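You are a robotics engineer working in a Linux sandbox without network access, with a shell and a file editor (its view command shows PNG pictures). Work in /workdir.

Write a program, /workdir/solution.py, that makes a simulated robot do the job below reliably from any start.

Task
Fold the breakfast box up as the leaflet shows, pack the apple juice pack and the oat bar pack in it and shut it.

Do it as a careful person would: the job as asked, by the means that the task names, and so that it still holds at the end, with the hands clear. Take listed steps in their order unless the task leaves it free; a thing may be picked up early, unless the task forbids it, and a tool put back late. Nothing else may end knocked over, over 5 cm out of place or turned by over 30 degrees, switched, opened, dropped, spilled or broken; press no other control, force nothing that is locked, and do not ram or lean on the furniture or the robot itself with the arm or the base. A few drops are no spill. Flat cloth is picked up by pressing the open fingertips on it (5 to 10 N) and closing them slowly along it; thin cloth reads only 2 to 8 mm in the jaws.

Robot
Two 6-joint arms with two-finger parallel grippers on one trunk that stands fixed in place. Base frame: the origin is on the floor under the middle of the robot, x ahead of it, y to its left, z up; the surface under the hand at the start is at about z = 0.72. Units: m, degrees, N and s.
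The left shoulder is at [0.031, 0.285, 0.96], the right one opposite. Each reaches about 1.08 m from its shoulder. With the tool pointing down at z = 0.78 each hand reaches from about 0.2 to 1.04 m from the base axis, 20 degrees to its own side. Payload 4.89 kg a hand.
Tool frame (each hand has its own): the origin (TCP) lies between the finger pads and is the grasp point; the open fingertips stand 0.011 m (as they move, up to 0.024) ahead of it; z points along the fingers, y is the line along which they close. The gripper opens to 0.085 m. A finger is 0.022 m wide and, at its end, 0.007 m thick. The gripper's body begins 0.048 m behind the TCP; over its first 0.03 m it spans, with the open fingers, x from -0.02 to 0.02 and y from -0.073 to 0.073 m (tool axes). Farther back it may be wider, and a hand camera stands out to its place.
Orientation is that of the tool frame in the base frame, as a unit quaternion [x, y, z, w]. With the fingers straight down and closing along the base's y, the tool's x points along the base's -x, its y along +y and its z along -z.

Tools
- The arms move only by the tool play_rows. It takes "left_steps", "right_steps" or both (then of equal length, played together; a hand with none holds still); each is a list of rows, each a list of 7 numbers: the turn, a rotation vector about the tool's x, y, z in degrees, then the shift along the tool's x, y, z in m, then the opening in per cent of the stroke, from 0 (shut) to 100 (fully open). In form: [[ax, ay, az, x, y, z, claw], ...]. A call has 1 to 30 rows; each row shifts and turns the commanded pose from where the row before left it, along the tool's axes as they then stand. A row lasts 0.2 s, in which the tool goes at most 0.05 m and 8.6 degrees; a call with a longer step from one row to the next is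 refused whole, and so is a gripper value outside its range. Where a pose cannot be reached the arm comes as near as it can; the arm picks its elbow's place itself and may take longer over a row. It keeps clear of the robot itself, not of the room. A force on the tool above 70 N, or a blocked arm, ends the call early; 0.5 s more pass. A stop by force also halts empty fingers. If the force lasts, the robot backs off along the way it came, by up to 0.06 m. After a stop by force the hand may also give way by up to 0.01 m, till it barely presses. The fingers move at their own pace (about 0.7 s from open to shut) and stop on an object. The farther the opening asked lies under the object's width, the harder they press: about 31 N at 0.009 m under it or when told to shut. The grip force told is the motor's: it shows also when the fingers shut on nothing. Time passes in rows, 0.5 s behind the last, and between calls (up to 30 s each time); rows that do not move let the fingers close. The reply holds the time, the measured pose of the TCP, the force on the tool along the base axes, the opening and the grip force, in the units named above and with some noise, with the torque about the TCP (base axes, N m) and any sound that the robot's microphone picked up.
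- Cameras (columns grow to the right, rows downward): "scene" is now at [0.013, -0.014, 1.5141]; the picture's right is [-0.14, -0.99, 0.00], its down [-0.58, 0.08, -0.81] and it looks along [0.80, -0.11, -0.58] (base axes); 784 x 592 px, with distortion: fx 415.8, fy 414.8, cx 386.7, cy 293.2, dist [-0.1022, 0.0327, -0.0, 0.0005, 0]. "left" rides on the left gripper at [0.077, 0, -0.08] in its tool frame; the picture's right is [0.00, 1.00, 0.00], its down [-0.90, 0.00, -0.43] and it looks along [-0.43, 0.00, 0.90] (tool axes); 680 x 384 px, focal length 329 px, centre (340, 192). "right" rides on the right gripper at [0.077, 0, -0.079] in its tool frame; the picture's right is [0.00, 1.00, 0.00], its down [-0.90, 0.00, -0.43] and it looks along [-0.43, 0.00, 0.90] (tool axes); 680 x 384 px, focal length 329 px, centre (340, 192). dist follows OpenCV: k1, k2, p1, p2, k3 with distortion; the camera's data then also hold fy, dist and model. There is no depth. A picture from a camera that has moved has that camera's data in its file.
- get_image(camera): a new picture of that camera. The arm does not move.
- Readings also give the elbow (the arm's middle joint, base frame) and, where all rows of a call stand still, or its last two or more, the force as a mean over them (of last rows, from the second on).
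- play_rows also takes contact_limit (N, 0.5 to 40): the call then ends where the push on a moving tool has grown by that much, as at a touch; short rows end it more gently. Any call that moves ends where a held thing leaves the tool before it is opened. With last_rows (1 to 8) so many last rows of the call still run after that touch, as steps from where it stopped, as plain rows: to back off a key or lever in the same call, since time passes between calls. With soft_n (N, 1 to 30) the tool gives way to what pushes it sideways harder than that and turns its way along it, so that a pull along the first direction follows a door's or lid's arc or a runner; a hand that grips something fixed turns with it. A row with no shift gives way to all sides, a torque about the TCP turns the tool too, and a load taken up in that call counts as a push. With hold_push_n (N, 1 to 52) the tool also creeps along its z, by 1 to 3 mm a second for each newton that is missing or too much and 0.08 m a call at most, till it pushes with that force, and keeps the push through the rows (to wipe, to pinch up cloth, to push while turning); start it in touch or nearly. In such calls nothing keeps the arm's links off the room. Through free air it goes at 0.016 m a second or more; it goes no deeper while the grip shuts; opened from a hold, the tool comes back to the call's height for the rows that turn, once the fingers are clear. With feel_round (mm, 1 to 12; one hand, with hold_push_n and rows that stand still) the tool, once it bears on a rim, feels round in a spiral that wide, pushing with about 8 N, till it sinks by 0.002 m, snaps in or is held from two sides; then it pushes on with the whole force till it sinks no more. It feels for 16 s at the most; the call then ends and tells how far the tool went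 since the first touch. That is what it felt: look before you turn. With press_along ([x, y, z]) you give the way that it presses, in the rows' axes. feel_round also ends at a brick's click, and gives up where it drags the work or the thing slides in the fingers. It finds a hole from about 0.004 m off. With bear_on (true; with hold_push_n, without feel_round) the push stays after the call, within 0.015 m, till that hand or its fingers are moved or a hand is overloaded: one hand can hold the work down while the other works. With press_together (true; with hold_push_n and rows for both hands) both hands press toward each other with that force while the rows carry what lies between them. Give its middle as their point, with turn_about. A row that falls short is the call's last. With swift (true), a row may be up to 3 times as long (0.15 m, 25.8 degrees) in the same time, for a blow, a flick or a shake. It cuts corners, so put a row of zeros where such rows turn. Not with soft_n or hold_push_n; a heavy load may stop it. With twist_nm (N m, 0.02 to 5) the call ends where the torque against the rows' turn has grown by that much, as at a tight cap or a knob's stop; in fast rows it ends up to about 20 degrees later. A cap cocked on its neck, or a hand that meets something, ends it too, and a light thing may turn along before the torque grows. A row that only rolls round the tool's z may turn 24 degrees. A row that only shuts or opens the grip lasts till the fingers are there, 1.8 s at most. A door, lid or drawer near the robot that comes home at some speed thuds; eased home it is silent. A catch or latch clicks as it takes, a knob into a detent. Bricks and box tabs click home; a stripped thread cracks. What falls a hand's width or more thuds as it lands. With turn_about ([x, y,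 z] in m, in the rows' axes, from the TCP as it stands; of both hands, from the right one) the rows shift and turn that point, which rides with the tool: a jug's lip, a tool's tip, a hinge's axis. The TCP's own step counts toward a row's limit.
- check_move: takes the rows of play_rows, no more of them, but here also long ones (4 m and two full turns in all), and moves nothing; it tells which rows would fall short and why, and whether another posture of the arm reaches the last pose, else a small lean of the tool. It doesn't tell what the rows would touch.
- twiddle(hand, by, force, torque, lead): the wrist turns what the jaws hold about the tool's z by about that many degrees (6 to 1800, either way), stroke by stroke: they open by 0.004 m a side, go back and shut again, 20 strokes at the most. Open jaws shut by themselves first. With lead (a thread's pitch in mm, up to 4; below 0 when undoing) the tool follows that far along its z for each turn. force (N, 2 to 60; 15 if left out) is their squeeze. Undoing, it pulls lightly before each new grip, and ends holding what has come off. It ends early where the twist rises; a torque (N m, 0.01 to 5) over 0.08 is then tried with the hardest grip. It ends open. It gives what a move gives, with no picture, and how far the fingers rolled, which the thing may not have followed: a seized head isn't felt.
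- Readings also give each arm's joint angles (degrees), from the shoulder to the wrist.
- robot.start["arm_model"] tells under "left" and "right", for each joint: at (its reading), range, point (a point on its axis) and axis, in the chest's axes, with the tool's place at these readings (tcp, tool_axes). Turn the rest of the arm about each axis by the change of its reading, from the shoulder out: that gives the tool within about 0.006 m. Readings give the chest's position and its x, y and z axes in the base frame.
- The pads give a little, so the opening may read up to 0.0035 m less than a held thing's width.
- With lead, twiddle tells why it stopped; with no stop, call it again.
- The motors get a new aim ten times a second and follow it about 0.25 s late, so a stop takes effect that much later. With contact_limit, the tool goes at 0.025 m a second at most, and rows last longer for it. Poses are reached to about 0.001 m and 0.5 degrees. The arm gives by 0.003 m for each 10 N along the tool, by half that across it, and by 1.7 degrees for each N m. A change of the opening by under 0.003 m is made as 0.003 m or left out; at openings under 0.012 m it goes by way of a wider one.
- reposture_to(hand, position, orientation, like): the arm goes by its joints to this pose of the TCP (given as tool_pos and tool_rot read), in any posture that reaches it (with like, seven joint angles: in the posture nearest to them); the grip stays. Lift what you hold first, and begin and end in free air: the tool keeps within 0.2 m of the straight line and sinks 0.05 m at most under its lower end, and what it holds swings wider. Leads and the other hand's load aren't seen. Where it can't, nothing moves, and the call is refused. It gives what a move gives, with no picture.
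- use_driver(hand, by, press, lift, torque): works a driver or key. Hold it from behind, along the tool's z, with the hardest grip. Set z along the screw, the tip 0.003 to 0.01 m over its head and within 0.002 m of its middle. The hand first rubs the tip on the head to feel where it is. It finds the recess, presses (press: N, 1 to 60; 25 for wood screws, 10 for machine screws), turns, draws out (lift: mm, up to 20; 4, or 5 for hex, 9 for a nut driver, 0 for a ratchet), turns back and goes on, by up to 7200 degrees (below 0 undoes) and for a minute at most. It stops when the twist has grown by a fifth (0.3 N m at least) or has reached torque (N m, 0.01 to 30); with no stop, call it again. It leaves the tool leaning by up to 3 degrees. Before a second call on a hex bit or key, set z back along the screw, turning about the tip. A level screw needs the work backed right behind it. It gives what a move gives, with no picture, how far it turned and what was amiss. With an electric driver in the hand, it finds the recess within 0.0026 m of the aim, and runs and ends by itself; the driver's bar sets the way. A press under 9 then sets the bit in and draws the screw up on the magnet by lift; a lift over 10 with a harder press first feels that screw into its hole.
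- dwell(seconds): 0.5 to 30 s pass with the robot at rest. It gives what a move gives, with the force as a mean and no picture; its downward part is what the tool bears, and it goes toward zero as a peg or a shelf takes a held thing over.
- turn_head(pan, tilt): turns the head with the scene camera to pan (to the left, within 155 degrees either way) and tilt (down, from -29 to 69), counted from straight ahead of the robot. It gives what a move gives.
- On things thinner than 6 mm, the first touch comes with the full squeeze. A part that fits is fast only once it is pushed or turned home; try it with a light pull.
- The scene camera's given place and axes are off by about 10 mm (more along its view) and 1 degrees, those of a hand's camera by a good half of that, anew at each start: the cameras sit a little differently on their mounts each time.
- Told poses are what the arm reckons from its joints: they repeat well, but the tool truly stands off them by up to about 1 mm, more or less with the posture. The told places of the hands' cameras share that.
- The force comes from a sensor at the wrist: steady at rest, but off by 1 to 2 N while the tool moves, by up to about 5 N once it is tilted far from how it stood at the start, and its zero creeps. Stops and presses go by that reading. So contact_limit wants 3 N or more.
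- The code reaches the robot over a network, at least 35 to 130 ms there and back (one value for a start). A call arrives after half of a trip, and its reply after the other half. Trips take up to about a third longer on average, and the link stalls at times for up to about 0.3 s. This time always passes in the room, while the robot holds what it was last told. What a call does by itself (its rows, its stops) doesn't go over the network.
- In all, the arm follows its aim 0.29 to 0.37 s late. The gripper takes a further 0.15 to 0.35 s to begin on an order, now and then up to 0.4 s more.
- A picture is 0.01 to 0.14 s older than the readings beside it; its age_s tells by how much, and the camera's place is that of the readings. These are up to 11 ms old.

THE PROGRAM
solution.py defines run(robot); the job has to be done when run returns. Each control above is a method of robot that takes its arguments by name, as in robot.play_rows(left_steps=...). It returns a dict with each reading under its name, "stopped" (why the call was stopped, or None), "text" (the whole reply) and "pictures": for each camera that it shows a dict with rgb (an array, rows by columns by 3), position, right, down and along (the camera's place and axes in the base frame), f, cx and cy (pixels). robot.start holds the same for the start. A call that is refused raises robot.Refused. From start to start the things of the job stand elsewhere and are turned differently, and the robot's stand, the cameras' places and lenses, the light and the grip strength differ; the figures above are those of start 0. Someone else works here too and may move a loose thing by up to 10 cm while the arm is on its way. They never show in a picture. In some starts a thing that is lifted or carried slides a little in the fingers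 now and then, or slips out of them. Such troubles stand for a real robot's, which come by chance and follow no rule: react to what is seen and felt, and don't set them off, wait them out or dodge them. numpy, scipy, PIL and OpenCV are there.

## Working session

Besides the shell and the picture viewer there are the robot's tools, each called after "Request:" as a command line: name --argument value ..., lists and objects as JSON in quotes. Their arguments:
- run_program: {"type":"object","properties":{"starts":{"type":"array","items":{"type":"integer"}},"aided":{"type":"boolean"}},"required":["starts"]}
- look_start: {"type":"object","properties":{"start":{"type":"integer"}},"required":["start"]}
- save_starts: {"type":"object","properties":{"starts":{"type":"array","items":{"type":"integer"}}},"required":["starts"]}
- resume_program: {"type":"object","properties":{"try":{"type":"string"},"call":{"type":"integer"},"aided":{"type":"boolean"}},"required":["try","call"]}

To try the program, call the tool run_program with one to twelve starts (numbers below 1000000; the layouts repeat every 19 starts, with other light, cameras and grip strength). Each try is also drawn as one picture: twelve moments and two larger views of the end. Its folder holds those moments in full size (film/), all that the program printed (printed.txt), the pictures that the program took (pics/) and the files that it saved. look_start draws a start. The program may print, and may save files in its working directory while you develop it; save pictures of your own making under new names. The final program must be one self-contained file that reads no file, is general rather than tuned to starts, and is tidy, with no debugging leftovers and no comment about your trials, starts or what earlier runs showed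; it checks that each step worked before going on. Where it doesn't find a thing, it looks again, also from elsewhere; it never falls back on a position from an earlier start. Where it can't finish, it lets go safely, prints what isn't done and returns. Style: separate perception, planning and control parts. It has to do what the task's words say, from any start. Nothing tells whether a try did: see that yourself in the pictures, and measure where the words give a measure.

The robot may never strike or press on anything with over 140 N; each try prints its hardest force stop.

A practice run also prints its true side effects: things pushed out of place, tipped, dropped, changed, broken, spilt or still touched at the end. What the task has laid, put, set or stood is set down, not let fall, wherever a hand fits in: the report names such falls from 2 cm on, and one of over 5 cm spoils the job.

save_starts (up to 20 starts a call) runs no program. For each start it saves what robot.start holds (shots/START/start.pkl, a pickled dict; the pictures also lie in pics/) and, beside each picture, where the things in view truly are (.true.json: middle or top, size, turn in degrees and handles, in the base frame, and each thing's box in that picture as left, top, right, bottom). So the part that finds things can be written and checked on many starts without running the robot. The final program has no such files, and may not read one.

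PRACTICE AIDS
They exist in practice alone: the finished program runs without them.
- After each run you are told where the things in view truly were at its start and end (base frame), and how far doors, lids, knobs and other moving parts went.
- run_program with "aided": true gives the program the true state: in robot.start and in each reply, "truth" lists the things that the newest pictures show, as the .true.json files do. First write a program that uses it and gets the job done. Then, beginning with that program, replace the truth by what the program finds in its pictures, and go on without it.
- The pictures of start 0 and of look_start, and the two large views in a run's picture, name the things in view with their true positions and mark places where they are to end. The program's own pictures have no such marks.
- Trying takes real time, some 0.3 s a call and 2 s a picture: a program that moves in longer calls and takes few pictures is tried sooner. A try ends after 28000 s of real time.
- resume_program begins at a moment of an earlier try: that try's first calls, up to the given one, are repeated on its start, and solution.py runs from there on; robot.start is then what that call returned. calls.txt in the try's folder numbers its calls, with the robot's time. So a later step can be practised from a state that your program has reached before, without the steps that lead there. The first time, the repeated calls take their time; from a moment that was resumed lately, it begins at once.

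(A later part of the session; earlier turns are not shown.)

```bash
cd /workdir; cat src/1_geometry.py
```

```text
"""Folds the breakfast box, packs the oat bar and the apple juice, and shuts the lid.

The flat blank is drawn to the table's edge, where a finger can get under its panels.  One hand
then holds it down while the other folds; each crease is bent well past a right angle, because
the card springs back.  Lengths are in metres and angles in degrees.

Parts: geometry, perception, planning, control, and the job itself.
"""
import re
from collections import namedtuple
from contextlib import suppress

import cv2
import numpy as np
from scipy.spatial import cKDTree
from scipy.spatial.transform import Rotation


class Trouble(Exception):
    """A step could not be done."""


# ======================================================================================
# Geometry
# ======================================================================================

TABLE_Z = 0.72
CARD = 0.003                    # thickness of the card
SET_SHARE = 0.587               # share of a held fold that a crease keeps
HANDS = ('left', 'right')
SIDE = {'left': -1, 'right': 1}
HAND = {-1: 'left', 1: 'right'}
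END = {-1: 'front', 1: 'back'}

STROKE = 0.085
PAD_HALF_WIDTH = 0.011
PAD_THICKNESS = 0.0065

Pose = namedtuple('Pose', 'position rotation opening')
Panel = namedtuple('Panel', 'parent pivot axis outline')
Pack = namedtuple('Pack', 'name length width height')

BAR = Pack('oat bar pack', 0.104, 0.038, 0.018)
JUICE = Pack('apple juice pack', 0.088, 0.047, 0.032)


def vec(*values):
    return np.array(values, float)


def unit(angle):
    return vec(np.cos(np.radians(angle)), np.sin(np.radians(angle)))


def heading(direction):
    return float(np.degrees(np.arctan2(direction[1], direction[0])))


def wrap(angle, period=360):
    return (angle + period / 2) % period - period / 2


def turn(axis, angle):
    return cv2.Rodrigues(vec(*axis) * np.radians(angle))[0]


def rx(angle):
    return turn((1, 0, 0), angle)


def ry(angle):
    return turn((0, 1, 0), angle)


def rz(angle):
    return turn((0, 0, 1), angle)


class Frame:
    """An upright frame on the table top.

    For the box, X runs to its right, Y to its lid, and the origin is the middle of its floor.
    For a pack, X runs along its length.  For the table's edge, X runs along it and Y inward.
    """

    def __init__(self, x, y, yaw):
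        self.x, self.y, self.yaw = float(x), float(y), float(yaw)
        self.origin = vec(x, y, TABLE_Z)
        self.rotation = rz(yaw)

    def to_base(self, points):
        return np.asarray(points, float) @ self.rotation.T + self.origin

    def to_local(self, points):
        return (np.asarray(points, float) - self.origin) @ self.rotation

    def place(self, pose):
        return Pose(self.to_base(pose.position), self.rotation @ pose.rotation, pose.opening)

    def take_in(self, pose):
        return Pose(self.to_local(pose.position), self.rotation.T @ pose.rotation, pose.opening)

    def moved(self, x, y):
        return Frame(*self.to_base((x, y, 0))[:2], self.yaw)

    def offset_to(self, other):
        """Distance and turn from this frame to another."""
        return np.hypot(other.x - self.x, other.y - self.y), wrap(other.yaw - self.yaw)

    def towards(self, other, share):
        return Frame(self.x + (other.x - self.x) * share, self.y + (other.y - self.y) * share,
                     self.yaw + wrap(other.yaw - self.yaw) * share)


def build_net():
    """The panels of the flat blank, in the box's frame."""
    def oblong(x0, x1, y0, y1):
        return [(x0, y0), (x1, y0), (x1, y1), (x0, y1)]

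    def panel(parent, pivot, axis, outline, flip=(1, 1)):
        outline = np.array(outline, float) * flip / 1000
        return Panel(parent, vec(*pivot, 0) / 1000, vec(*axis, 0),
                     outline if flip[0] * flip[1] > 0 else outline[::-1])

    ear = [(90, 62), (140, 62), (144, 65.5), (144, 109.5), (119, 123.3), (90, 125.3)]
    wing = [(82, 130), (92, 131.5), (102, 135), (112, 142), (122, 152), (133, 167), (142.5, 181),
            (142.5, 214), (82, 235)]
    flap = [(-78, 242.5), (78, 242.5), (78, 290), (66, 304), (-66, 304), (-78, 290)]
    inner = [(169.1, -56.5), (235, -53), (235, 53), (169.1, 56.5)]
    net = {'floor': panel(None, (0, 0), (0, 0), oblong(-93.2, 93.2, -59, 59)),
           'front wall': panel('floor', (0, -59), (-1, 0), oblong(-90, 90, -127.3, -59)),
           'back wall': panel('floor', (0, 59), (1, 0), oblong(-90, 90, 59, 128)),
           'lid': panel('back wall', (0, 128), (1, 0), oblong(-82, 82, 128, 242.5)),
           'flap': panel('lid', (0, 242.5), (1, 0), flap)}
    for side, name in HAND.items():
        def add(part, parent, hinge_x, outline, end=1):
            net[f'{name} {part}'] = panel(parent, (side * hinge_x, 0), (0, -side), outline, (side, end))

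        add('front ear', 'front wall', 89.9, ear, -1)
        add('back ear', 'back wall', 89.9, ear)
        add('outer wall', 'floor', 93.2, oblong(93.2, 162.3, -60.2, 60.2))
        add('wall top', f'{name} outer wall', 162.3, oblong(162.3, 169.1, -57, 57))
        add('inner wall', f'{name} wall top', 169.1, inner)
        add('wing', 'lid', 82, wing)
    return net


NET = build_net()


def panel_frames(angles):
    """For each panel the rotation and shift that take its flat mid-plane to its folded place."""
    frames = {'floor': (np.eye(3), vec(0, 0, CARD / 2))}
    for name, panel in NET.items():
        if panel.parent:
            rotation, shift = frames[panel.parent]
            fold = turn(panel.axis, angles.get(name, 0))
            frames[name] = (rotation @ fold, shift + rotation @ (panel.pivot - fold @ panel.pivot))
    return frames


class Box:
    """What is known of the box: where it stands and how far each crease is folded."""

    def __init__(self, frame, angles=None):
        self.frame = frame
        self.angles = {**dict.fromkeys(NET, 0.0), **(angles or {})}

    def folded(self, angles):
        return Box(self.frame, {**self.angles, **angles})
```

```bash
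cd /workdir; cat src/3_planning.py
```

```text
# ======================================================================================
# Planning: poses and paths of the hands, in the box's frame unless said otherwise
# ======================================================================================

ACROSS = np.array([[0., -1, 0], [-1, 0, 0], [0, 0, -1]])    # fingers down, closing along X
WALL_Y = 0.059                                               # creases of the front and back wall
SIDE_CREASE = vec(0.0932, CARD / 2)                          # (X, z) of a side wall's crease
SIDE_FACE = 0.0945                                           # X of a standing side wall's outside
LID_HINGE = vec(0, WALL_Y, 0.0705)
LID_LENGTH = 0.1145
SHOULDER_AXIS = {'left': vec(0.06, 0.42), 'right': vec(0.06, -0.42)}
EASY_REACH = 0.885                                           # from that axis, with upright fingers
WRIST_LENGTH = 0.3


def lengthwise(camera_side):
    """Fingers down and closing along Y, with the hand's camera on the given side."""
    return rz(90 * camera_side) @ ACROSS


def from_side(side, tilt):
    """Fingers down and closing along X, with the hand leaning out to the given side."""
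    return ry(side * tilt) @ ACROSS


def tip_ahead(opening):
    return 0.0237 - 0.013 * (opening / STROKE) ** 2.5


def at_tip(point, rotation, opening=0.0, tool_point=None):
    """The pose that puts the middle between the fingertips, or a given tool point, at a point."""
    if tool_point is None:
        tool_point = (0, 0, tip_ahead(opening))
    return Pose(vec(*point) - rotation @ vec(*tool_point), rotation, opening)


def touching(point, push, rotation, opening=0.0, gap=0.0):
    """The pose whose foremost fingertip corner lies in the plane that is pushed at a point."""
    lead = (abs(push @ rotation[:, 0]) * PAD_HALF_WIDTH
            + abs(push @ rotation[:, 1]) * (opening / 2 + PAD_THICKNESS))
    return at_tip(vec(*point) - push * (lead + gap), rotation, opening)


def shifted(pose, shift, opening=None):
    return Pose(pose.position + shift, pose.rotation, pose.opening if opening is None else opening)


def swung(pose, pivot, rotation):
    return Pose(pivot + rotation @ (pose.position - pivot), rotation @ pose.rotation, pose.opening)


def standby(side):
    """Beside the box and above it, with the camera on it."""
    return at_tip((side * 0.22, -0.01, 0.15), from_side(side, 30))


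def parked(hand):
    """Clear of the table and of the scene camera's view of it (base frame)."""
    return Pose(vec(0.47, -SIDE[hand] * 0.38, 0.99), rz(-90) @ ACROSS, STROKE)


def survey_poses(hand, middle):
    """Views of the flat blank from which a hand's camera can be calibrated (base frame)."""
    side = SIDE[hand]
    here = Frame(min(middle[0], 0.78), np.clip(middle[1], -0.1, 0.1), -90)
    return [here.place(at_tip((side * 0.17, -0.12, 0.25), ACROSS, STROKE)),
            here.place(at_tip((side * 0.16, -0.06, 0.21), rz(side * 85) @ ACROSS, STROKE)),
            here.place(at_tip((side * 0.19, -0.09, 0.17), from_side(side, 25), STROKE))]


# ---- Holding the box down

def on_floor(spot, rotation, opening=0.0, height=0.0):
    """The lowest fingertip corner at a height over the table."""
    return touching((*spot, height), vec(0, 0, -1), rotation, opening)


Hold = namedtuple('Hold', 'spot rotation opening')

ROCKING_HOLD = Hold((-0.03, -0.029), lengthwise(-1), 0.0425)
BACK_WALL_HOLD = Hold((0.01, -0.019), rx(24) @ ACROSS, 0.051)
FRONT_WALL_HOLD = Hold((-0.025, 0.03), rx(3) @ from_side(-1, 22), 0.0)


def middle_hold(side):
    return Hold((side * 0.02, 0), ACROSS, 0.051)


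def side_wall_hold(side):
    """Holds the floor on one side while the side wall opposite is folded."""
    return Hold((side * 0.04, 0.003), ry(side * 10) @ lengthwise(side), 0.0213)


def on_rim(side, height):
    """Both fingertips on a side wall's outer top edge, clear of the lid's wing."""
    return at_tip((side * 0.099, -0.003, 0.0695 + height), ry(side * 28) @ lengthwise(side), 0.047)


# ---- Moving the box (base frame)

ROCKING_DEPTH = 0.037       # from the table's edge to the middle of the box, for the first two walls
FOLDING_DEPTH = 0.029       # the same for the side walls
DRAG_SPOTS = [(-0.13, 0.02), (0.13, 0.02), (-0.11, 0.19), (0.11, 0.19), (0, 0.2), (0, -0.09),
              (-0.11, -0.09), (0.11, -0.09)]


def packing_place(edge):
    """Wholly on the table, and far enough out for the hands to work from the robot's side."""
    return edge.moved(0, max(0.085, 0.54 - edge.x))


def drag_stage(start, goal):
    """As much of the way as the two hands can take in one go."""
    swing = abs(start.offset_to(goal)[1])
    return start.towards(goal, min(1, 42 / max(swing, 1)))


def drag_holds(start, goal, edge):
    """A spot of the blank for each hand: far apart, in reach and over the table all the way."""
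    ends = np.array([[frame.to_base((*spot, 0)) for spot in DRAG_SPOTS] for frame in (start, goal)])
    on_table = edge.to_local(ends)[..., 1].min(axis=0) > 0.02
    usable = {hand: np.flatnonzero(on_table & (np.linalg.norm(ends[..., :2] - axis, axis=2).max(axis=0) < 0.91))
              for hand, axis in SHOULDER_AXIS.items()}
    apart, left, right = max(((min(ends[:, i, 1] - ends[:, j, 1]), i, j)
                              for i in usable['left'] for j in usable['right']), default=(0, 0, 0))
    if apart < 0.19:
        raise Trouble('the blank offers no place for both hands')
    rotation = rz(-90 - start.towards(goal, 0.5).yaw) @ ACROSS
    return {'left': Hold(DRAG_SPOTS[left], rotation, 0.0), 'right': Hold(DRAG_SPOTS[right], rotation, 0.0)}


def slide_frames(start, goal):
    """Frames that lead the fingers; they go a little far, since the card lags behind them."""
    distance, swing = start.offset_to(goal)
    count = int(max(distance / 0.01, abs(swing) / 3)) + 2
    return [start.towards(goal, 1.12 * share) for share in np.arange(1, count + 1) / count]


# ---- Room for the work (base frame)

def grid(xs, ys, pitch=0.01):
    """Points on the table that fill an oblong."""
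    x, y = np.meshgrid(*(np.linspace(low, high, int((high - low) / pitch) + 2) for low, high in (xs, ys)))
    return np.column_stack([x.ravel(), y.ravel(), np.zeros(x.size)])


BLANK_AREA = np.vstack([grid((-0.235, 0.235), (-0.06, 0.06)), grid((-0.144, 0.144), (-0.127, 0.235)),
                        grid((-0.078, 0.078), (0.235, 0.304))])
HANDS_AREA = grid((-0.265, 0.265), (-0.03, 0.14))
LID_AREA = np.vstack([grid((-0.175, 0.175), (0, 0.15)), grid((-0.11, 0.11), (0.15, 0.19))])


def footprint(pack, frame, margin=0.0):
    half = vec(pack.length, pack.width) / 2 + margin
    return frame.to_base(grid((-half[0], half[0]), (-half[1], half[1])))


def work_area(blank, edge):
    """Where the blank slides along, where the hands come low, and where the raised lid bars a hand."""
    station = edge.moved(0, ROCKING_DEPTH)
    swept = [blank.towards(station, share).to_base(BLANK_AREA) for share in np.linspace(0.1, 1, 12)]
    return cKDTree(np.vstack([*swept, edge.moved(0, FOLDING_DEPTH).to_base(HANDS_AREA),
                              packing_place(edge).to_base(LID_AREA)]))


def clearance(pack, frame, area):
    return area.query(footprint(pack, frame))[0].min()


def edge_stations(edge):
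    """Places along the edge where both arms can work, the best first, with the room they need."""
    for shift in (0, 0.02, -0.02, 0.04, -0.04, 0.06, -0.06):
        station = edge.moved(shift, 0)
        yield station, station.to_base(grid((-0.29, 0.29), (0.02, 0.2)))


def spare_places(frame, edge):
    """Places to which a pack might be put aside, the nearest first."""
    side = np.sign(edge.to_local(frame.origin)[0])
    places = [Frame(x, y, frame.yaw) for x, y, _ in edge.to_base(grid((0.2, 0.4), (0.08, 0.4), 0.02) * (side, 1, 1))]
    return sorted(places, key=lambda place: frame.offset_to(place)[0])


# ---- Front and back wall

def wall_point(end, angle, radius, off=CARD / 2):
    """(Y, z) of a point off the outside of the front (-1) or back (1) wall."""
    y, z = vec(WALL_Y, CARD / 2) + radius * unit(angle) - off * unit(angle + 90)
    return end * y, z


def wall_push(end, angle, radius, x, rotation):
    across, up = unit(angle + 90)
    return touching((x, *wall_point(end, angle, radius)), vec(0, end * across, up), rotation)


def wall_angle_at(end, pose):
    """How far the shut fingers of a pose hold the front or back wall folded."""
    corners = np.array([(x, y, tip_ahead(0)) for x in (-PAD_HALF_WIDTH, PAD_HALF_WIDTH)
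                        for y in (-PAD_THICKNESS, PAD_THICKNESS)]) @ pose.rotation.T + pose.position
    out, up = end * corners[:, 1] - WALL_Y, corners[:, 2] - CARD / 2
    return np.degrees(np.arctan2(up, out) + np.arcsin(CARD / 2 / np.hypot(out, up))).max()


UNDER_LID = rz(8) @ from_side(1, 55)
BESIDE_FLAP = at_tip((0.12, 0.262, 0.055), from_side(1, 55))
UNDER_FLAP = at_tip((0.06, 0.246, 0.05), from_side(1, 55))
BEFORE_WALL = ry(10) @ rx(35) @ ACROSS


def behind_wall(side):
    return rx(-38) @ from_side(side, 25)


def under_lid(angle):
    """Carries the lid, and with it the back wall, at an angle."""
    cos, sin = unit(angle)
    return at_tip((0.063, *wall_point(1, angle, 0.19, CARD / 2 + 0.011 * sin + 0.026 * cos)), UNDER_LID)


def back_wall_pose(angle):
    return wall_push(1, angle, 0.052, 0.02, behind_wall(1))


def back_wall_raising():
    """Lifts the lid upright, slides down behind it and pushes the back wall over."""
    return ([under_lid(angle) for angle in (50, 60, 70, 80)]
            + [wall_push(1, 88, 0.15, 0.07, UNDER_LID),
               wall_push(1, 90, 0.11, 0.07, rx(-22) @ UNDER_LID),
               wall_push(1, 92, 0.06, 0.07, rx(-40) @ from_side(1, 55)),
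               wall_push(1, 100, 0.052, 0.05, behind_wall(1))]
            + [back_wall_pose(angle) for angle in (110, 120, 130, 138, 145, 150, 155)])


def back_wall_leaving():
    return ([back_wall_pose(angle) for angle in (160, 145, 130, 115, 100, 85, 75)]
            + [at_tip((0.06, 0.14, 0.06), behind_wall(1)), at_tip((0.17, 0.16, 0.08), behind_wall(1)),
               at_tip((0.22, 0.06, 0.15), from_side(1, 30)), standby(1)])


def front_wall_pose(angle):
    """Below 55 degrees the finger's side carries the wall's edge; above, its tip pushes."""
    if angle < 55:
        edge = vec(0.03, *wall_point(-1, angle, 0.0683))
        return at_tip(edge + BEFORE_WALL @ vec(0.012, 0, 0.017), BEFORE_WALL)
    return wall_push(-1, angle, 0.051, 0.03, BEFORE_WALL)


def front_wall_raising():
    first = front_wall_pose(0)
    return ([at_tip((0.06, -0.15, 0.06), BEFORE_WALL),
             shifted(first, BEFORE_WALL @ vec(0.006, 0, -0.04)), shifted(first, BEFORE_WALL @ vec(0.006, 0, 0))]
            + [front_wall_pose(angle) for angle in range(0, 151, 10)])


def front_wall_leaving():
    return ([front_wall_pose(angle) for angle in (160, 145, 130, 115, 100, 85)]
            + [at_tip((0.04, -0.09, 0.1), BEFORE_WALL), at_tip((0.18, -0.05, 0.11), from_side(1, 30)),
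               standby(1)])


def wall_righting(side, end, angle=91):
    """The way to the outside of the front or back wall, and the pose that holds it upright."""
    if end > 0:
        rotation = behind_wall(side)
        way = [at_tip((side * 0.2, 0.06, 0.06), from_side(side, 50)),
               at_tip((side * 0.19, 0.14, 0.05), rx(-19) @ from_side(side, 45)),
               at_tip((side * 0.12, 0.13, 0.05), rotation), at_tip((side * 0.06, 0.1, 0.052), rotation),
               wall_push(1, 78, 0.052, side * 0.06, rotation)]
        return way, wall_push(1, angle, 0.052, side * 0.06, rotation)
    rotation = from_side(side, 42)
    way = [at_tip((side * x, y, z), rotation) for x, y, z in
           ((0.135, -0.06, 0.055), (0.125, -0.09, 0.055), (0.075, -0.09, 0.052), (0.075, -0.08, 0.052))]
    return way, wall_push(-1, angle, 0.051, side * 0.075, rotation)


# ---- Ears

def ear_pose(side, end, angle):
    rotation = from_side(side, np.interp(angle, [10, 60], [58, 50]) if end > 0 else 42)
    cos, sin = unit(angle)
    if angle < 0:
        return at_tip((side * 0.128, end * (0.0735 - 0.054 * sin), 0.026), rotation)
    hinge = vec(side * 0.0899, end * (WALL_Y + 0.001), np.interp(angle, [10, 60], [0.026, 0.022]))
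    return touching(hinge + 0.04 * vec(side * cos, -end * sin, 0), vec(-side * sin, -end * cos, 0),
                    rotation, gap=CARD / 2)


def ear_folding(side, end):
    rotation = ear_pose(side, end, -55).rotation
    angles = (-55, -30, -15, 0, 10, 20, 35, 50, 65, 80, 95, 110, 122, 134, 153)
    return ([at_tip((side * 0.19, end * 0.04, 0.06), rotation),
             at_tip((side * 0.175, end * 0.118, 0.055), rotation)]
            + [ear_pose(side, end, angle) for angle in angles])


def ear_leaving(side, end):
    return ([ear_pose(side, end, angle) for angle in (130, 110, 90, 70)]
            + [at_tip((side * 0.17, end * 0.03, 0.05), from_side(side, 50))])


# ---- Side walls

def under_side(side):
    return rz(-side * 12) @ from_side(side, 55)


def side_wall_dive(side):
    """Round the table's edge to below the overhanging corner of the side panel."""
    return [at_tip((side * x, -0.056, z), under_side(side))
            for x, z in ((0.27, 0.04), (0.262, 0.02), (0.256, -0.012), (0.222, -0.029))]


def two_tips(side, inner, outer, y=-0.005, lean=0):
    """One fingertip at each of two (X, z) points."""
    span = inner - outer
    x, z = (inner + outer) / 2
    rotation = ry(side * heading((-span[0], span[1]))) @ rx(lean) @ ACROSS
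    return at_tip((side * x, y, z + PAD_HALF_WIDTH * unit(lean)[1]), rotation,
                  min(np.linalg.norm(span), STROKE))


def side_wall_lifting(side):
    """Lifts the side panel by its corner, then spreads the fingers along it."""
    def carrying(angle, radius, y, rotation):
        x, z = SIDE_CREASE + radius * unit(angle) - 0.007 * unit(angle + 90)
        return at_tip((side * x, y, z), rotation)

    return ([carrying(angle, 0.128, -0.054, under_side(side)) for angle in (-5, 5, 15, 25, 35, 45)]
            + [carrying(55, 0.124, -0.005, from_side(side, 55))]
            + [side_wall_raised(side, 55 + k, 0.012 * k) for k in range(1, 7)])


def side_wall_raised(side, angle, spread=0.072):
    inner = SIDE_CREASE + 0.124 * unit(angle) - 0.004 * unit(angle + 90)
    return two_tips(side, inner, inner - spread * unit(122))


def side_wall_rolled(side, angle):
    """One finger backs the outer wall while the other rolls the inner wall over the ears."""
    crease = vec(SIDE_CREASE[0], 0.0706) + 0.0068 * unit(90 + min(0.8 * angle, 95))
    radius = np.interp(angle, [100, 150], [0.048, 0.056])
    inner = crease + radius * unit(90 + angle) - CARD / 2 * unit(180 + angle)
    y = np.interp(angle, [115, 150], [-0.003, 0.015])
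    if angle < 45:
        return two_tips(side, inner, inner - 0.072 * unit(122), y)
    height = np.interp(angle, [45, 70, 90, 120, 145], [0.05, 0.045, 0.042, 0.034, 0.023])
    return two_tips(side, inner, vec(SIDE_FACE, inner[1] if angle > 145 else height), y,
                    np.interp(angle, [115, 150], [0, 24]))


def side_wall_rolling(side):
    return [side_wall_rolled(side, angle) for angle in
            (10, 20, 30, 45, 52, 60, 68, 76, 84, 92, 100, 108, 114, 120, 126, 132, 138, 144, 150, 155)]


def astride_side_wall(side, width, height):
    return at_tip((side * (SIDE_FACE - width / 2), 0.015, height), rx(24) @ ACROSS, width)


def side_wall_closing(side):
    return [astride_side_wall(side, width, height) for width, height in
            ((0.029, 0.0225), (0.025, 0.023), (0.021, 0.0235), (0.017, 0.0245), (0.0135, 0.0255))]


def side_wall_pinch(side, height):
    return astride_side_wall(side, 0.0098, height)._replace(opening=0.008)


# ---- Packs

GRIP_DEPTH = {BAR: 0.012, JUICE: 0.013}
SQUEEZE = 0.003
PLACE_IN_BOX = {BAR: (0.002, 0), JUICE: (-0.015, -6)}       # Y of the pack and lean of the hand
BAR_HOME_Y = 0.032


class Grip:
    """How a hand takes a pack by its long sides."""

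    def __init__(self, hand, pack, frame):
        side = SIDE[hand]
        self.hand, self.pack = hand, pack
        easiest = 180 + side * 45
        self.frame = Frame(frame.x, frame.y, easiest + wrap(frame.yaw - easiest, 180))
        outward = self.frame.origin[:2] - SHOULDER_AXIS[hand]
        distance = np.linalg.norm(outward)
        lean = turn((outward[1] / distance, -outward[0] / distance, 0),
                    np.degrees(max(0, distance - EASY_REACH) / WRIST_LENGTH))
        self.rotation = self.frame.rotation.T @ lean @ self.frame.rotation @ lengthwise(1)
        self.shut = pack.width - SQUEEZE
        self.middle = vec(0, 0, tip_ahead(self.shut) + pack.height / 2 - GRIP_DEPTH[pack])

    def pose(self, height, opening):
        """At a height over the place where the pack lies (base frame)."""
        return self.frame.place(at_tip((0, 0, self.pack.height / 2 + height), self.rotation, opening,
                                       self.middle))

    def carrying(self, point, yaw=0.0, lean=0.0):
        """The pose that holds the pack level, with the middle of its underside at a point."""
        pitch = heading((self.rotation[0, 0], -self.rotation[2, 0]))
        rotation = rz(yaw) @ rx(lean) @ ry(pitch) @ lengthwise(1)
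        lift = self.pack.height / 2 + self.pack.width / 2 * abs(unit(lean)[1])
        return at_tip(vec(*point) + (0, 0, lift), rotation, self.shut, self.middle)


def way_into_box(grip, box):
    """From where the pack lay, round the raised lid, to over its place in the box."""
    side = SIDE[grip.hand]
    start = box.frame.to_local(grip.frame.origin)
    yaw = 90 - side * 90
    y, lean = PLACE_IN_BOX[grip.pack]
    way = []
    if start[1] > -0.01:
        way += [grip.carrying((side * 0.26, start[1], 0.05), grip.frame.yaw - box.frame.yaw),
                grip.carrying((side * 0.25, -0.02, 0.09), yaw)]
    return way + [grip.carrying((side * 0.15, -0.02, 0.095), yaw), grip.carrying((0, -0.015, 0.095), yaw, lean)]


def bar_pusher(y, height):
    return at_tip((0, y, height), rx(8) @ ACROSS)


# ---- Lid

def on_lid(lid, pose):
    """Takes a pose from the frame of the upright lid, with its origin in the hinge, to the box's."""
    return Pose(LID_HINGE + rx(lid) @ pose.position, rx(lid) @ pose.rotation, pose.opening)


def lid_pinch(side, lid, opening, back=0.0):
    """On the lid's top corner, across the flap's crease."""
    rotation = ry(side * 42) @ lengthwise(side)
    return on_lid(lid, at_tip((side * 0.054, 0, 0.103), rotation, opening, (0, 0, tip_ahead(0) + back)))


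def wing_pose(side, lid, angle):
    cos, sin = unit(angle)
    point = vec(side * 0.082, 0, 0.068) + 0.043 * vec(side * cos, -sin, 0)
    return on_lid(lid, touching(point, vec(-side * sin, -cos, 0), from_side(side, 62), gap=CARD / 2))


def beside_wing(side, lid, x, y, z):
    return on_lid(lid, at_tip((side * x, y, z), from_side(side, 62)))


def wing_approach(side, lid):
    return [beside_wing(side, lid, 0.2, 0, 0.1), beside_wing(side, lid, 0.19, 0.035, 0.085)]


def wing_folding(side, lid):
    return ([beside_wing(side, lid, 0.125, 0.03, 0.068)]
            + [wing_pose(side, lid, angle) for angle in (*range(0, 136, 15), 146, 156)])


def wing_leaving(side, lid):
    return ([wing_pose(side, lid, angle) for angle in (140, 120, 100, 80, 60)]
            + [beside_wing(side, lid, 0.2, -0.04, 0.1)])


FLAP_FOLD = 92      # the flap stays short of a right angle, so that its spring keeps the lid shut


def flap_pinch(lid, flap, opening, back=0.0):
    flat = at_tip((0.033, 0, 0.032), ry(46) @ lengthwise(1), opening, (0, 0, tip_ahead(0) + back))
    return on_lid(lid, shifted(swung(flat, np.zeros(3), rx(flap)), vec(0, 0, LID_LENGTH)))


def lid_point(lid, from_ridge):
    """(Y, z) on the lid's outside, at a distance from the flap's crease."""
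    return LID_HINGE[1:] + (LID_LENGTH - from_ridge) * unit(90 + lid) + CARD / 2 * unit(lid)


def flap_point(lid, flap, from_ridge):
    ridge = LID_HINGE[1:] + LID_LENGTH * unit(90 + lid)
    return ridge + from_ridge * unit(90 + lid + flap) + CARD / 2 * unit(lid + flap)


def over_ridge(back_tip, tilt, opening):
    """The right hand astride the flap's crease, placed by the corner of its back fingertip."""
    return at_tip((0, *(back_tip - opening / 2 * unit(tilt))), rx(tilt) @ ry(40) @ lengthwise(1), opening,
                  (PAD_HALF_WIDTH, 0, tip_ahead(opening)))


def lid_approach(lid):
    ridge = lid_point(lid, 0.01)
    return [over_ridge(vec(0.1, 0.26), -10, STROKE), over_ridge(ridge + (0.015, 0.03), -46, STROKE),
            over_ridge(ridge + (0.012, -0.002), -46, STROKE)]


def lid_lowering(lid):
    """The back finger stays near the ridge until the flap has swung under the front finger."""
    angles = (*np.linspace(lid, 14, 5), 22, 30, 36)
    return ([over_ridge(lid_point(angle, np.interp(angle, [14, 36], [0.009, 0.036])), -46, STROKE)
             for angle in angles] + [over_ridge(lid_point(38, 0.036), -42, 0.078)])


def flap_tucking():
    """The fingers bend the flap past a right angle and lead its edge in behind the front wall."""
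    def astride(lid, flap):
        back_tip = lid_point(lid, 0.036)
        span = back_tip - flap_point(lid, flap, np.interp(flap, [75, 103], [0.036, 0.034]))
        return over_ridge(back_tip, heading(span), round(np.linalg.norm(span), 4))

    return [astride(lid, flap) for lid, flap in
            ((40, 60), (41, 75), (42, 90), (44, 103), (47, 114), (52, 115), (57, 115), (62, 114), (66, 110))]


def lid_pressing():
    return [over_ridge(lid_point(angle, 0.036), tilt, opening) for angle, tilt, opening in
            ((68, 4, 0.062), (72, -4, 0.066), (78, -12, 0.066), (85, -12, 0.066), (91.5, -10, 0.066))]
```

```bash
cd /workdir; cat src/4_control.py
```

```text
# ======================================================================================
# Control
# ======================================================================================

class Arms:
    """Turns paths of poses in the base frame into the robot's rows."""

    LOADED = 6          # N; a hand that bears more stands off its aim

    def __init__(self, robot):
        self.robot = robot
        self.reading = robot.start
        self.aim = {hand: self.measured(hand)._replace(opening=STROKE) for hand in HANDS}
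        self.sounds = []

    def measured(self, hand):
        return Pose(vec(*self.reading[f'{hand}_tool_pos']),
                    Rotation.from_quat(self.reading[f'{hand}_tool_rot']).as_matrix(),
                    self.reading[f'{hand}_width'])

    def force(self, hand):
        return np.linalg.norm(self.reading[f'{hand}_wrist_force'])

    def grip_force(self, hand):
        return self.reading[f'{hand}_gripper_force']

    def move(self, hand, *poses, **options):
        return self.move_both({hand: poses}, **options)

    def move_both(self, paths, step=0.04, swing=8, settle=0, **options):
        """Follows straight lines through the poses; tells whether it got there without a touch."""
        queue = {hand: self._divide(self.aim[hand], poses, step, swing) for hand, poses in paths.items()}
        while any(queue.values()):
            count = max(map(len, queue.values())) + settle
            settle = 0
            queue = {hand: poses + poses[-1:] * (count - len(poses)) for hand, poses in queue.items()}
            done = self._play({hand: poses[:30] for hand, poses in queue.items()}, options)
            if done is None:
                return False
            queue = {hand: self._divide(self.aim[hand], poses[done:done + 1], 0.045, 8.4) + poses[done + 1:]
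                     for hand, poses in queue.items()}
        return True

    def press(self, hand, force, rows=4):
        """Presses down with a force, which stays until that hand moves again."""
        aim = self.aim[hand]
        self._play({hand: [aim] * rows}, dict(hold_push_n=force, bear_on=True,
                                              press_along=(-aim.rotation[2]).tolist()))

    def rise(self, hand, height, opening=None, **options):
        self.move(hand, shifted(self.aim[hand], vec(0, 0, height), opening), **options)

    def set_opening(self, hand, opening):
        self.move(hand, self.aim[hand]._replace(opening=opening), settle=3)

    def wait(self, seconds):
        self.reading = self.robot.dwell(seconds=seconds)

    @staticmethod
    def _divide(start, poses, step, swing):
        rows = []
        for pose in poses:
            shift = pose.position - start.position
            spin = Rotation.from_matrix(start.rotation.T @ pose.rotation).as_rotvec()
            count = max(1, int(np.ceil(max(np.linalg.norm(shift) / step,
                                           np.degrees(np.linalg.norm(spin)) / swing))))
            rows += [Pose(start.position + shift * share,
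                          start.rotation @ Rotation.from_rotvec(spin * share).as_matrix(), pose.opening)
                     for share in np.arange(1, count + 1) / count]
            start = pose
        return rows

    def _rows(self, hand, poses):
        rows, last = [], self.aim[hand]
        for pose in poses:
            spin = Rotation.from_matrix(last.rotation.T @ pose.rotation).as_rotvec(degrees=True)
            shift = last.rotation.T @ (pose.position - last.position)
            rows.append([*spin.tolist(), *shift.tolist(), float(np.clip(pose.opening / STROKE * 100, 0, 100))])
            last = pose
        return rows

    def _play(self, paths, options):
        """Plays one call; gives the number of rows that were done, or None after a touch."""
        steps = {f'{hand}_steps': self._rows(hand, poses) for hand, poses in paths.items()}
        self.reading = self.robot.play_rows(**steps, **options)
        self.sounds.append(str(self.reading.get('heard') or ''))
        stopped = self.reading['stopped'] or ''
        short = 'short' in self.reading['text']
        row = re.search(r'row (\d+)', stopped)
        done = int(row.group(1)) if row else len(next(iter(paths.values())))
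        for hand, poses in paths.items():
            self.aim[hand] = poses[min(done, len(poses)) - 1]
            if stopped or short or 'hold_push_n' in options or self.force(hand) < self.LOADED:
                self.aim[hand] = self.measured(hand)._replace(opening=self.aim[hand].opening)
        if 'held thing left' in stopped:
            return done - 1
        if 'contact_limit' in options and 'as was asked' in stopped:
            return None
        if stopped or short:
            raise Trouble(stopped or 'an arm could not reach its pose')
        return done
```

```bash
cd /workdir; cat src/5_job.py
```

```text
# ======================================================================================
# The job
# ======================================================================================

SET_TIME = 5            # a crease has to be held this long to take its set
LID_LEAN = -33          # the lid bends back over the hand that folds the back wall


class Job:
    """Does the steps in the leaflet's order and looks at the box after each."""

    def __init__(self, robot):
        self.arms = Arms(robot)
        self.eyes = Eyes(robot)
        self.box = None
        self.edge = None

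    def steps(self):
        return [('finding the blank', self.survey),
                ('making room for the work', self.make_room),
                ('folding the back wall', self.fold_back_wall),
                ('folding the front wall', self.fold_front_wall),
                ('folding the ears in', self.fold_ears),
                ('folding the side walls', self.fold_side_walls),
                ('packing the oat bar', self.pack_bar),
                ('packing the apple juice', self.pack_juice),
                ('folding the wings of the lid', self.fold_wings),
                ('shutting the lid', self.shut_lid)]

    # ---- Moving and looking in the box's frame

    def go(self, hand, *poses, **options):
        return self.go_both({hand: poses}, **options)

    def go_both(self, paths, **options):
        return self.arms.move_both({hand: [self.box.frame.place(pose) for pose in poses]
                                    for hand, poses in paths.items()}, **options)

    def look(self, folds=None):
        """Finds the box anew, given the folds just made; tells whether it stood where expected."""
        expected = self.box.folded(folds or {})
        self.box = self.eyes.locate(expected)
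        distance, swing = expected.frame.offset_to(self.box.frame)
        return distance < 0.006 and abs(swing) < 3

    def reach(self, paths):
        """Takes hands to poses near the box, and anew if the box has been moved meanwhile."""
        for _ in range(3):
            self.go_both(paths)
            if self.look():
                return
            paths = {hand: poses[-1:] for hand, poses in paths.items()}
        raise Trouble('the box does not stay in place')

    def park(self):
        for hand in HANDS:
            self.arms.rise(hand, max(0, parked(hand).position[2] - self.arms.aim[hand].position[2]))
        self.arms.move_both({hand: [parked(hand)] for hand in HANDS})

    def confirm(self, crease, low, high=180):
        if not low <= self.box.angles[crease] <= high:
            raise Trouble(f'the {crease} stands at {self.box.angles[crease]:.0f} degrees')

    # ---- Holding and sliding the box

    def hold_down(self, hand, hold, force=25):
        self.go(hand, on_floor(*hold, 0.012))
        self.go(hand, on_floor(*hold, 0.0015), step=0.004)
        self.bear_on(hand, force)

    def bear_on(self, hand, force):
        self.arms.press(hand, force)
        if self.arms.force(hand) < force / 2:
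            raise Trouble('the hand finds no hold on the box')

    def let_go(self, hand, height=0.03):
        opening = self.arms.aim[hand].opening
        self.arms.rise(hand, height, opening + 0.005 if opening else 0.0)

    def slide(self, holds, goal):
        """Presses fingertips on the card and takes it along over the table."""
        self.go_both({hand: [on_floor(*hold, 0.015)] for hand, hold in holds.items()})
        self.go_both({hand: [on_floor(*hold)] for hand, hold in holds.items()}, step=0.004)
        frames = slide_frames(self.box.frame, goal)
        self.arms.move_both({hand: [frame.place(on_floor(*hold)) for frame in frames]
                             for hand, hold in holds.items()})
        self.arms.move_both({hand: [frames[-1].place(on_floor(*hold, 0.04))] for hand, hold in holds.items()})
        self.box = Box(goal, self.box.angles)
        self.look()

    def stands_at(self, goal, tolerance, swing_tolerance):
        distance, swing = self.box.frame.offset_to(goal)
        return distance < tolerance and abs(swing) < swing_tolerance

    def drag_blank(self, goal):
        for _ in range(9):
            if self.stands_at(goal, 0.003, 1):
                return
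            stage = drag_stage(self.box.frame, goal)
            holds = drag_holds(self.box.frame, stage, self.edge)
            self.go_both({hand: [on_floor(*hold, 0.05)] for hand, hold in holds.items()})
            if self.look():
                self.slide(holds, stage)
        raise Trouble("the blank does not come to the table's edge")

    def shove(self, hand, goal, tolerance=0.004):
        """Slides the box by its floor, with a hand that is over it."""
        for _ in range(5):
            if self.stands_at(goal, tolerance, 2.5):
                return
            self.slide({hand: middle_hold(SIDE[hand])}, goal)
        raise Trouble('the box does not slide to its place')

    def change_holder(self, hand, hold):
        """The hand takes over the holding of the box at the table's edge."""
        side = SIDE[hand]
        other = HAND[-side]
        self.let_go(other, 0.1)
        self.go(other, standby(-side))
        self.reach({hand: [standby(side), on_floor(*middle_hold(side), 0.1)]})
        self.shove(hand, self.edge.moved(0, FOLDING_DEPTH))
        self.go(hand, on_floor(*hold, 0.05))
        self.hold_down(hand, hold)
        self.look()

    # ---- Getting ready

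    def survey(self):
        """Finds the blank, calibrates the cameras on it and chooses where to work."""
        self.park()
        self.box = self.eyes.find_blank()
        for poses in zip(*(survey_poses(hand, self.box.frame.origin) for hand in HANDS)):
            self.arms.move_both({hand: [pose] for hand, pose in zip(HANDS, poses)})
            self.box = self.eyes.locate(self.box, calibrate=True)
        self.park()
        self.edge = min(edge_stations(self.eyes.find_edge()), key=lambda place: self.eyes.clutter(place[1]))[0]

    def make_room(self):
        """Puts a pack aside if it lies where the blank or the hands have to go."""
        area = work_area(self.box.frame, self.edge)
        for pack in (BAR, JUICE):
            frame = self.find_pack(pack)
            if clearance(pack, frame, area) < 0.01:
                self.put_aside(pack, frame, area)

    # ---- Front and back wall

    def fold_back_wall(self):
        for _ in range(3):
            self.drag_blank(self.edge.moved(0, ROCKING_DEPTH))
            if self.get_under_lid():
                break
        else:
            raise Trouble('no finger gets under the lid')
        self.let_go('left')
        self.go('left', on_floor(*BACK_WALL_HOLD, 0.025))
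        self.hold_down('left', BACK_WALL_HOLD)
        self.look()
        self.go('right', *back_wall_raising(), step=0.03)
        self.overfold(1, back_wall_pose, 162, 163.5)
        self.go('right', *back_wall_leaving())
        self.look({'back wall': 90, 'lid': LID_LEAN, 'left back ear': -20, 'right back ear': -38})
        self.confirm('back wall', 75)

    def get_under_lid(self):
        """Rocks the blank on the table's edge to get a finger under its far end, and bends that end up."""
        self.go_both({'left': [on_floor(*ROCKING_HOLD, 0.04)],
                      'right': [at_tip((0.13, 0.1, 0.12), ACROSS), BESIDE_FLAP]})
        if not self.look():
            return False
        self.hold_down('left', ROCKING_HOLD, 12)
        self.rock(22, 12)
        self.go('right', UNDER_FLAP)
        self.rock(-22, 25)
        self.go('right', *(under_lid(angle) for angle in (25, 38, 50, 65, 80)), step=0.03)
        self.arms.wait(3)
        self.go('right', *(under_lid(angle) for angle in (65, 50, 35)))
        self.look({'back wall': 38, 'lid': 3})
        if self.box.angles['back wall'] > 15:
            return True
        self.let_go('left', 0.06)
        self.look({'back wall': 0, 'lid': 0})
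        return False

    def rock(self, angle, force):
        start = self.edge.take_in(self.arms.aim['left'])
        poses = [self.edge.place(swung(start, np.zeros(3), rx(angle * step / 6))) for step in range(1, 7)]
        self.arms.move('left', *poses, hold_push_n=force, bear_on=True)

    def overfold(self, end, pose_at, angle, goal):
        """Bends a wall on until the hand, which gives under the load, truly holds it at an angle."""
        for _ in range(6):
            self.go('right', pose_at(angle), step=0.004, settle=1)
            reached = wall_angle_at(end, self.box.frame.take_in(self.arms.measured('right')))
            if reached > goal - 1 or self.arms.force('right') > 40:
                break
            angle += min(goal - reached, 6)
        self.arms.wait(SET_TIME)

    def fold_front_wall(self):
        self.let_go('left')
        self.go('left', on_floor(*FRONT_WALL_HOLD, 0.035))
        self.hold_down('left', FRONT_WALL_HOLD)
        self.look()
        self.go('right', *front_wall_raising(), step=0.03)
        self.overfold(-1, front_wall_pose, 160, 158)
        self.go('right', *front_wall_leaving())
        self.look({'front wall': 90})
        self.confirm('front wall', 75)

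    # ---- Ears and side walls

    def fold_ears(self):
        self.let_go('left')
        self.go('left', on_floor(*middle_hold(-1), 0.04))
        self.shove('left', self.edge.moved(0, FOLDING_DEPTH))
        self.hold_down('left', middle_hold(-1))
        self.look()
        self.fold_ear_pair('right')
        self.change_holder('right', middle_hold(1))
        self.fold_ear_pair('left')

    def fold_ear_pair(self, hand):
        side = SIDE[hand]
        for end in (-1, 1):
            self.go(hand, *ear_folding(side, end), step=0.03)
            self.arms.wait(SET_TIME)
            self.go(hand, *ear_leaving(side, end))
        self.go(hand, standby(side))
        ears = [f'{hand} {name} ear' for name in END.values()]
        self.look(dict.fromkeys(ears, 88))
        for ear in ears:
            self.confirm(ear, 60)

    def fold_side_walls(self):
        self.let_go('right')
        self.go('right', on_floor(*side_wall_hold(1), 0.03))
        self.hold_down('right', side_wall_hold(1))
        self.fold_side_wall('left')
        self.change_holder('left', side_wall_hold(-1))
        self.fold_side_wall('right')
        self.let_go('left')
        self.go('left', on_floor(*middle_hold(-1), 0.04))
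        self.shove('left', packing_place(self.edge), 0.012)
        self.park()

    def fold_side_wall(self, hand):
        side = SIDE[hand]
        for end in (1, -1):
            way, upright = wall_righting(side, end)
            self.go(hand, *way)
            self.go(hand, upright, step=0.004, settle=1)
            self.go(hand, way[-1], step=0.006)
            self.go(hand, *way[::-1])
        dive = side_wall_dive(side)
        self.go(hand, dive[0])
        self.look()
        self.go(hand, dive[1])
        if not self.go(hand, *dive[2:], step=0.005, contact_limit=10):
            raise Trouble('no finger gets under the side wall')
        self.go(hand, *side_wall_lifting(side), step=0.02, settle=2)
        self.go(hand, *(side_wall_raised(side, angle) for angle in (70, 80, 90)), step=0.015)
        self.go(hand, *side_wall_rolling(side), step=0.01, swing=5)
        self.go(hand, *side_wall_closing(side), step=0.002, settle=2)
        self.press_tabs_home(hand)
        self.go(hand, standby(side))
        self.look({f'{hand} {part}': 90 for part in ('outer wall', 'wall top', 'inner wall')})
        self.confirm(f'{hand} outer wall', 75)

    def press_tabs_home(self, hand):
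        """Pinches the double wall and pushes it down until its tabs click into the floor."""
        side = SIDE[hand]
        self.go(hand, side_wall_pinch(side, 0.0255), settle=2)
        self.arms.sounds.clear()
        for height in (-0.002, -0.006, -0.01):
            self.go(hand, side_wall_pinch(side, height), step=0.003)
            if 'click' in ' '.join(self.arms.sounds) or self.arms.force(hand) > 48:
                break
        self.go(hand, side_wall_pinch(side, 0.012), step=0.005)
        self.arms.set_opening(hand, 0.0255)
        self.arms.rise(hand, 0.1)

    # ---- Packs

    def find_pack(self, pack):
        frame = self.eyes.find_pack(pack)
        if frame is None:
            raise Trouble(f'the {pack.name} is not to be seen')
        return frame

    def holds_pack(self, hand):
        return self.arms.grip_force(hand) > 1.2

    def pick_up(self, pack):
        frame = self.find_pack(pack)
        hand = 'left' if frame.y > self.edge.y else 'right'
        wide = min(pack.width + 0.026, STROKE)
        for _ in range(5):
            self.arms.move(hand, Grip(hand, pack, frame).pose(0.16, wide), Grip(hand, pack, frame).pose(0.07, wide))
            seen = self.eyes.find_pack(pack, hand) or frame
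            moved, frame = frame.offset_to(seen)[0] > 0.015, seen
            if moved:
                continue
            grip = Grip(hand, pack, frame)
            self.arms.move(hand, grip.pose(0.03, wide))
            self.arms.move(hand, grip.pose(0, wide), step=0.01)
            self.arms.set_opening(hand, grip.shut)
            self.arms.move(hand, grip.pose(0.05, grip.shut), step=0.02)
            if self.holds_pack(hand):
                return grip
        raise Trouble(f'the {pack.name} cannot be picked up')

    def set_down(self, grip, frame, point, yaw=0.0, lean=0.0):
        """Lowers the pack to a point of a frame and draws the fingers out."""
        def over(height):
            return frame.place(grip.carrying(vec(*point) + (0, 0, height), yaw, lean))

        self.arms.move(grip.hand, over(0.01), step=0.03)
        self.arms.move(grip.hand, over(0.0005), step=0.003, settle=1)
        self.arms.set_opening(grip.hand, grip.pack.width + 0.005)
        self.arms.rise(grip.hand, 0.02, step=0.01)

    def put_aside(self, pack, frame, area):
        for place in spare_places(frame, self.edge):
            if clearance(pack, place, area) > 0.03 and self.eyes.clutter(footprint(pack, place, 0.05)) == 0:
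                break
        else:
            raise Trouble(f'there is no free place for the {pack.name}')
        grip = self.pick_up(pack)
        place = Frame(place.x, place.y, grip.frame.yaw)
        self.arms.move(grip.hand, place.place(grip.carrying((0, 0, 0.04))), step=0.03)
        self.set_down(grip, place, (0, 0, 0))
        self.park()

    def put_in_box(self, pack):
        y, lean = PLACE_IN_BOX[pack]
        for _ in range(3):
            grip = self.pick_up(pack)
            self.look()
            self.reach({grip.hand: way_into_box(grip, self.box)})
            if self.holds_pack(grip.hand):
                yaw = 90 - SIDE[grip.hand] * 90
                self.go(grip.hand, grip.carrying((0, y, 0.075), yaw, lean))
                self.set_down(grip, self.box.frame, (0, y, CARD), yaw, lean)
                self.go(grip.hand, grip.carrying((0, -0.015, 0.095), yaw, lean)._replace(opening=pack.width + 0.005),
                        step=0.02)
                return grip.hand
            self.park()
        raise Trouble(f'the {pack.name} keeps slipping out of the fingers')

    def pack_bar(self):
        """The bar goes to the back wall, which leaves room for the fingers that bring the juice."""
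        hand = self.put_in_box(BAR)
        self.go(hand, bar_pusher(-0.033, 0.09), bar_pusher(-0.033, 0.009), step=0.03)
        self.go(hand, bar_pusher(0.01, 0.009), step=0.005)
        self.go(hand, bar_pusher(-0.005, 0.012), bar_pusher(-0.02, 0.11))
        self.park()

    def pack_juice(self):
        self.put_in_box(JUICE)
        self.park()

    # ---- Lid

    def fold_wings(self):
        self.look()
        for hand in ('right', 'left'):
            side = SIDE[hand]
            other, lid = HAND[-side], self.lid_lean()
            self.reach({other: [lid_pinch(-side, lid, 0.038, 0.12), lid_pinch(-side, lid, 0.038, 0.05)],
                        hand: wing_approach(side, lid)})
            self.go(other, lid_pinch(-side, lid, 0.038), step=0.015)
            self.arms.set_opening(other, 0.0)
            self.go(hand, *wing_folding(side, lid), step=0.03)
            self.arms.wait(SET_TIME)
            self.go(hand, *wing_leaving(side, lid))
            self.arms.set_opening(other, 0.038)
            self.go(other, lid_pinch(-side, lid, 0.038, 0.12))
            self.look({f'{hand} wing': 91})
            self.confirm(f'{hand} wing', 75)

    def lid_lean(self):
        return self.box.angles['back wall'] + self.box.angles['lid'] - 90

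    def shut_lid(self):
        lid = self.lid_lean()
        self.reach({'left': [on_rim(-1, 0.1), on_rim(-1, 0.03)],
                    'right': [flap_pinch(lid, 0, 0.038, 0.09), flap_pinch(lid, 0, 0.038, 0.06)]})
        self.go('left', on_rim(-1, 0.015))
        self.go('left', on_rim(-1, 0.002), step=0.004)
        self.bear_on('left', 15)
        self.look()
        self.fold_flap(lid)
        self.go('right', *lid_approach(lid), step=0.03)
        self.go('right', *lid_lowering(lid), step=0.012, swing=5)
        self.go('right', *flap_tucking(), step=0.012, swing=5)
        self.go('right', *lid_pressing(), step=0.012, swing=5)
        self.arms.wait(8)
        self.arms.rise('right', 0.06, step=0.01)
        self.let_go('left')
        self.park()
        self.arms.wait(3)
        self.look({'lid': 90, 'flap': 90})
        self.confirm('lid', 80)

    def fold_flap(self, lid):
        rest = SET_SHARE * FLAP_FOLD
        self.go('right', flap_pinch(lid, 0, 0.038), step=0.02)
        self.arms.set_opening('right', 0.0)
        self.go('right', *(flap_pinch(lid, angle, 0.0) for angle in np.linspace(0, FLAP_FOLD, 14)[1:]))
        self.arms.wait(SET_TIME)
        self.go('right', *(flap_pinch(lid, angle, 0.0) for angle in np.linspace(FLAP_FOLD, rest, 7)[1:]))
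        self.arms.set_opening('right', 0.038)
        self.go('right', flap_pinch(lid, rest, 0.038, 0.06))
        self.look({'flap': rest})
        self.confirm('flap', 35)

    def withdraw(self):
        """Lets go of whatever is held and takes the hands up and away."""
        for hand in HANDS:
            self.let_go(hand)
        self.park()


def run(robot):
    job = Job(robot)
    steps = job.steps()
    for number, (name, step) in enumerate(steps):
        try:
            step()
        except (Trouble, robot.Refused) as trouble:
            print(f'Gave up while {name}: {trouble}.')
            print('Not done:', ', '.join(name for name, _ in steps[number:]) + '.')
            with suppress(Trouble, robot.Refused):
                job.withdraw()
            return
    print('The box is folded, packed and shut.')
```

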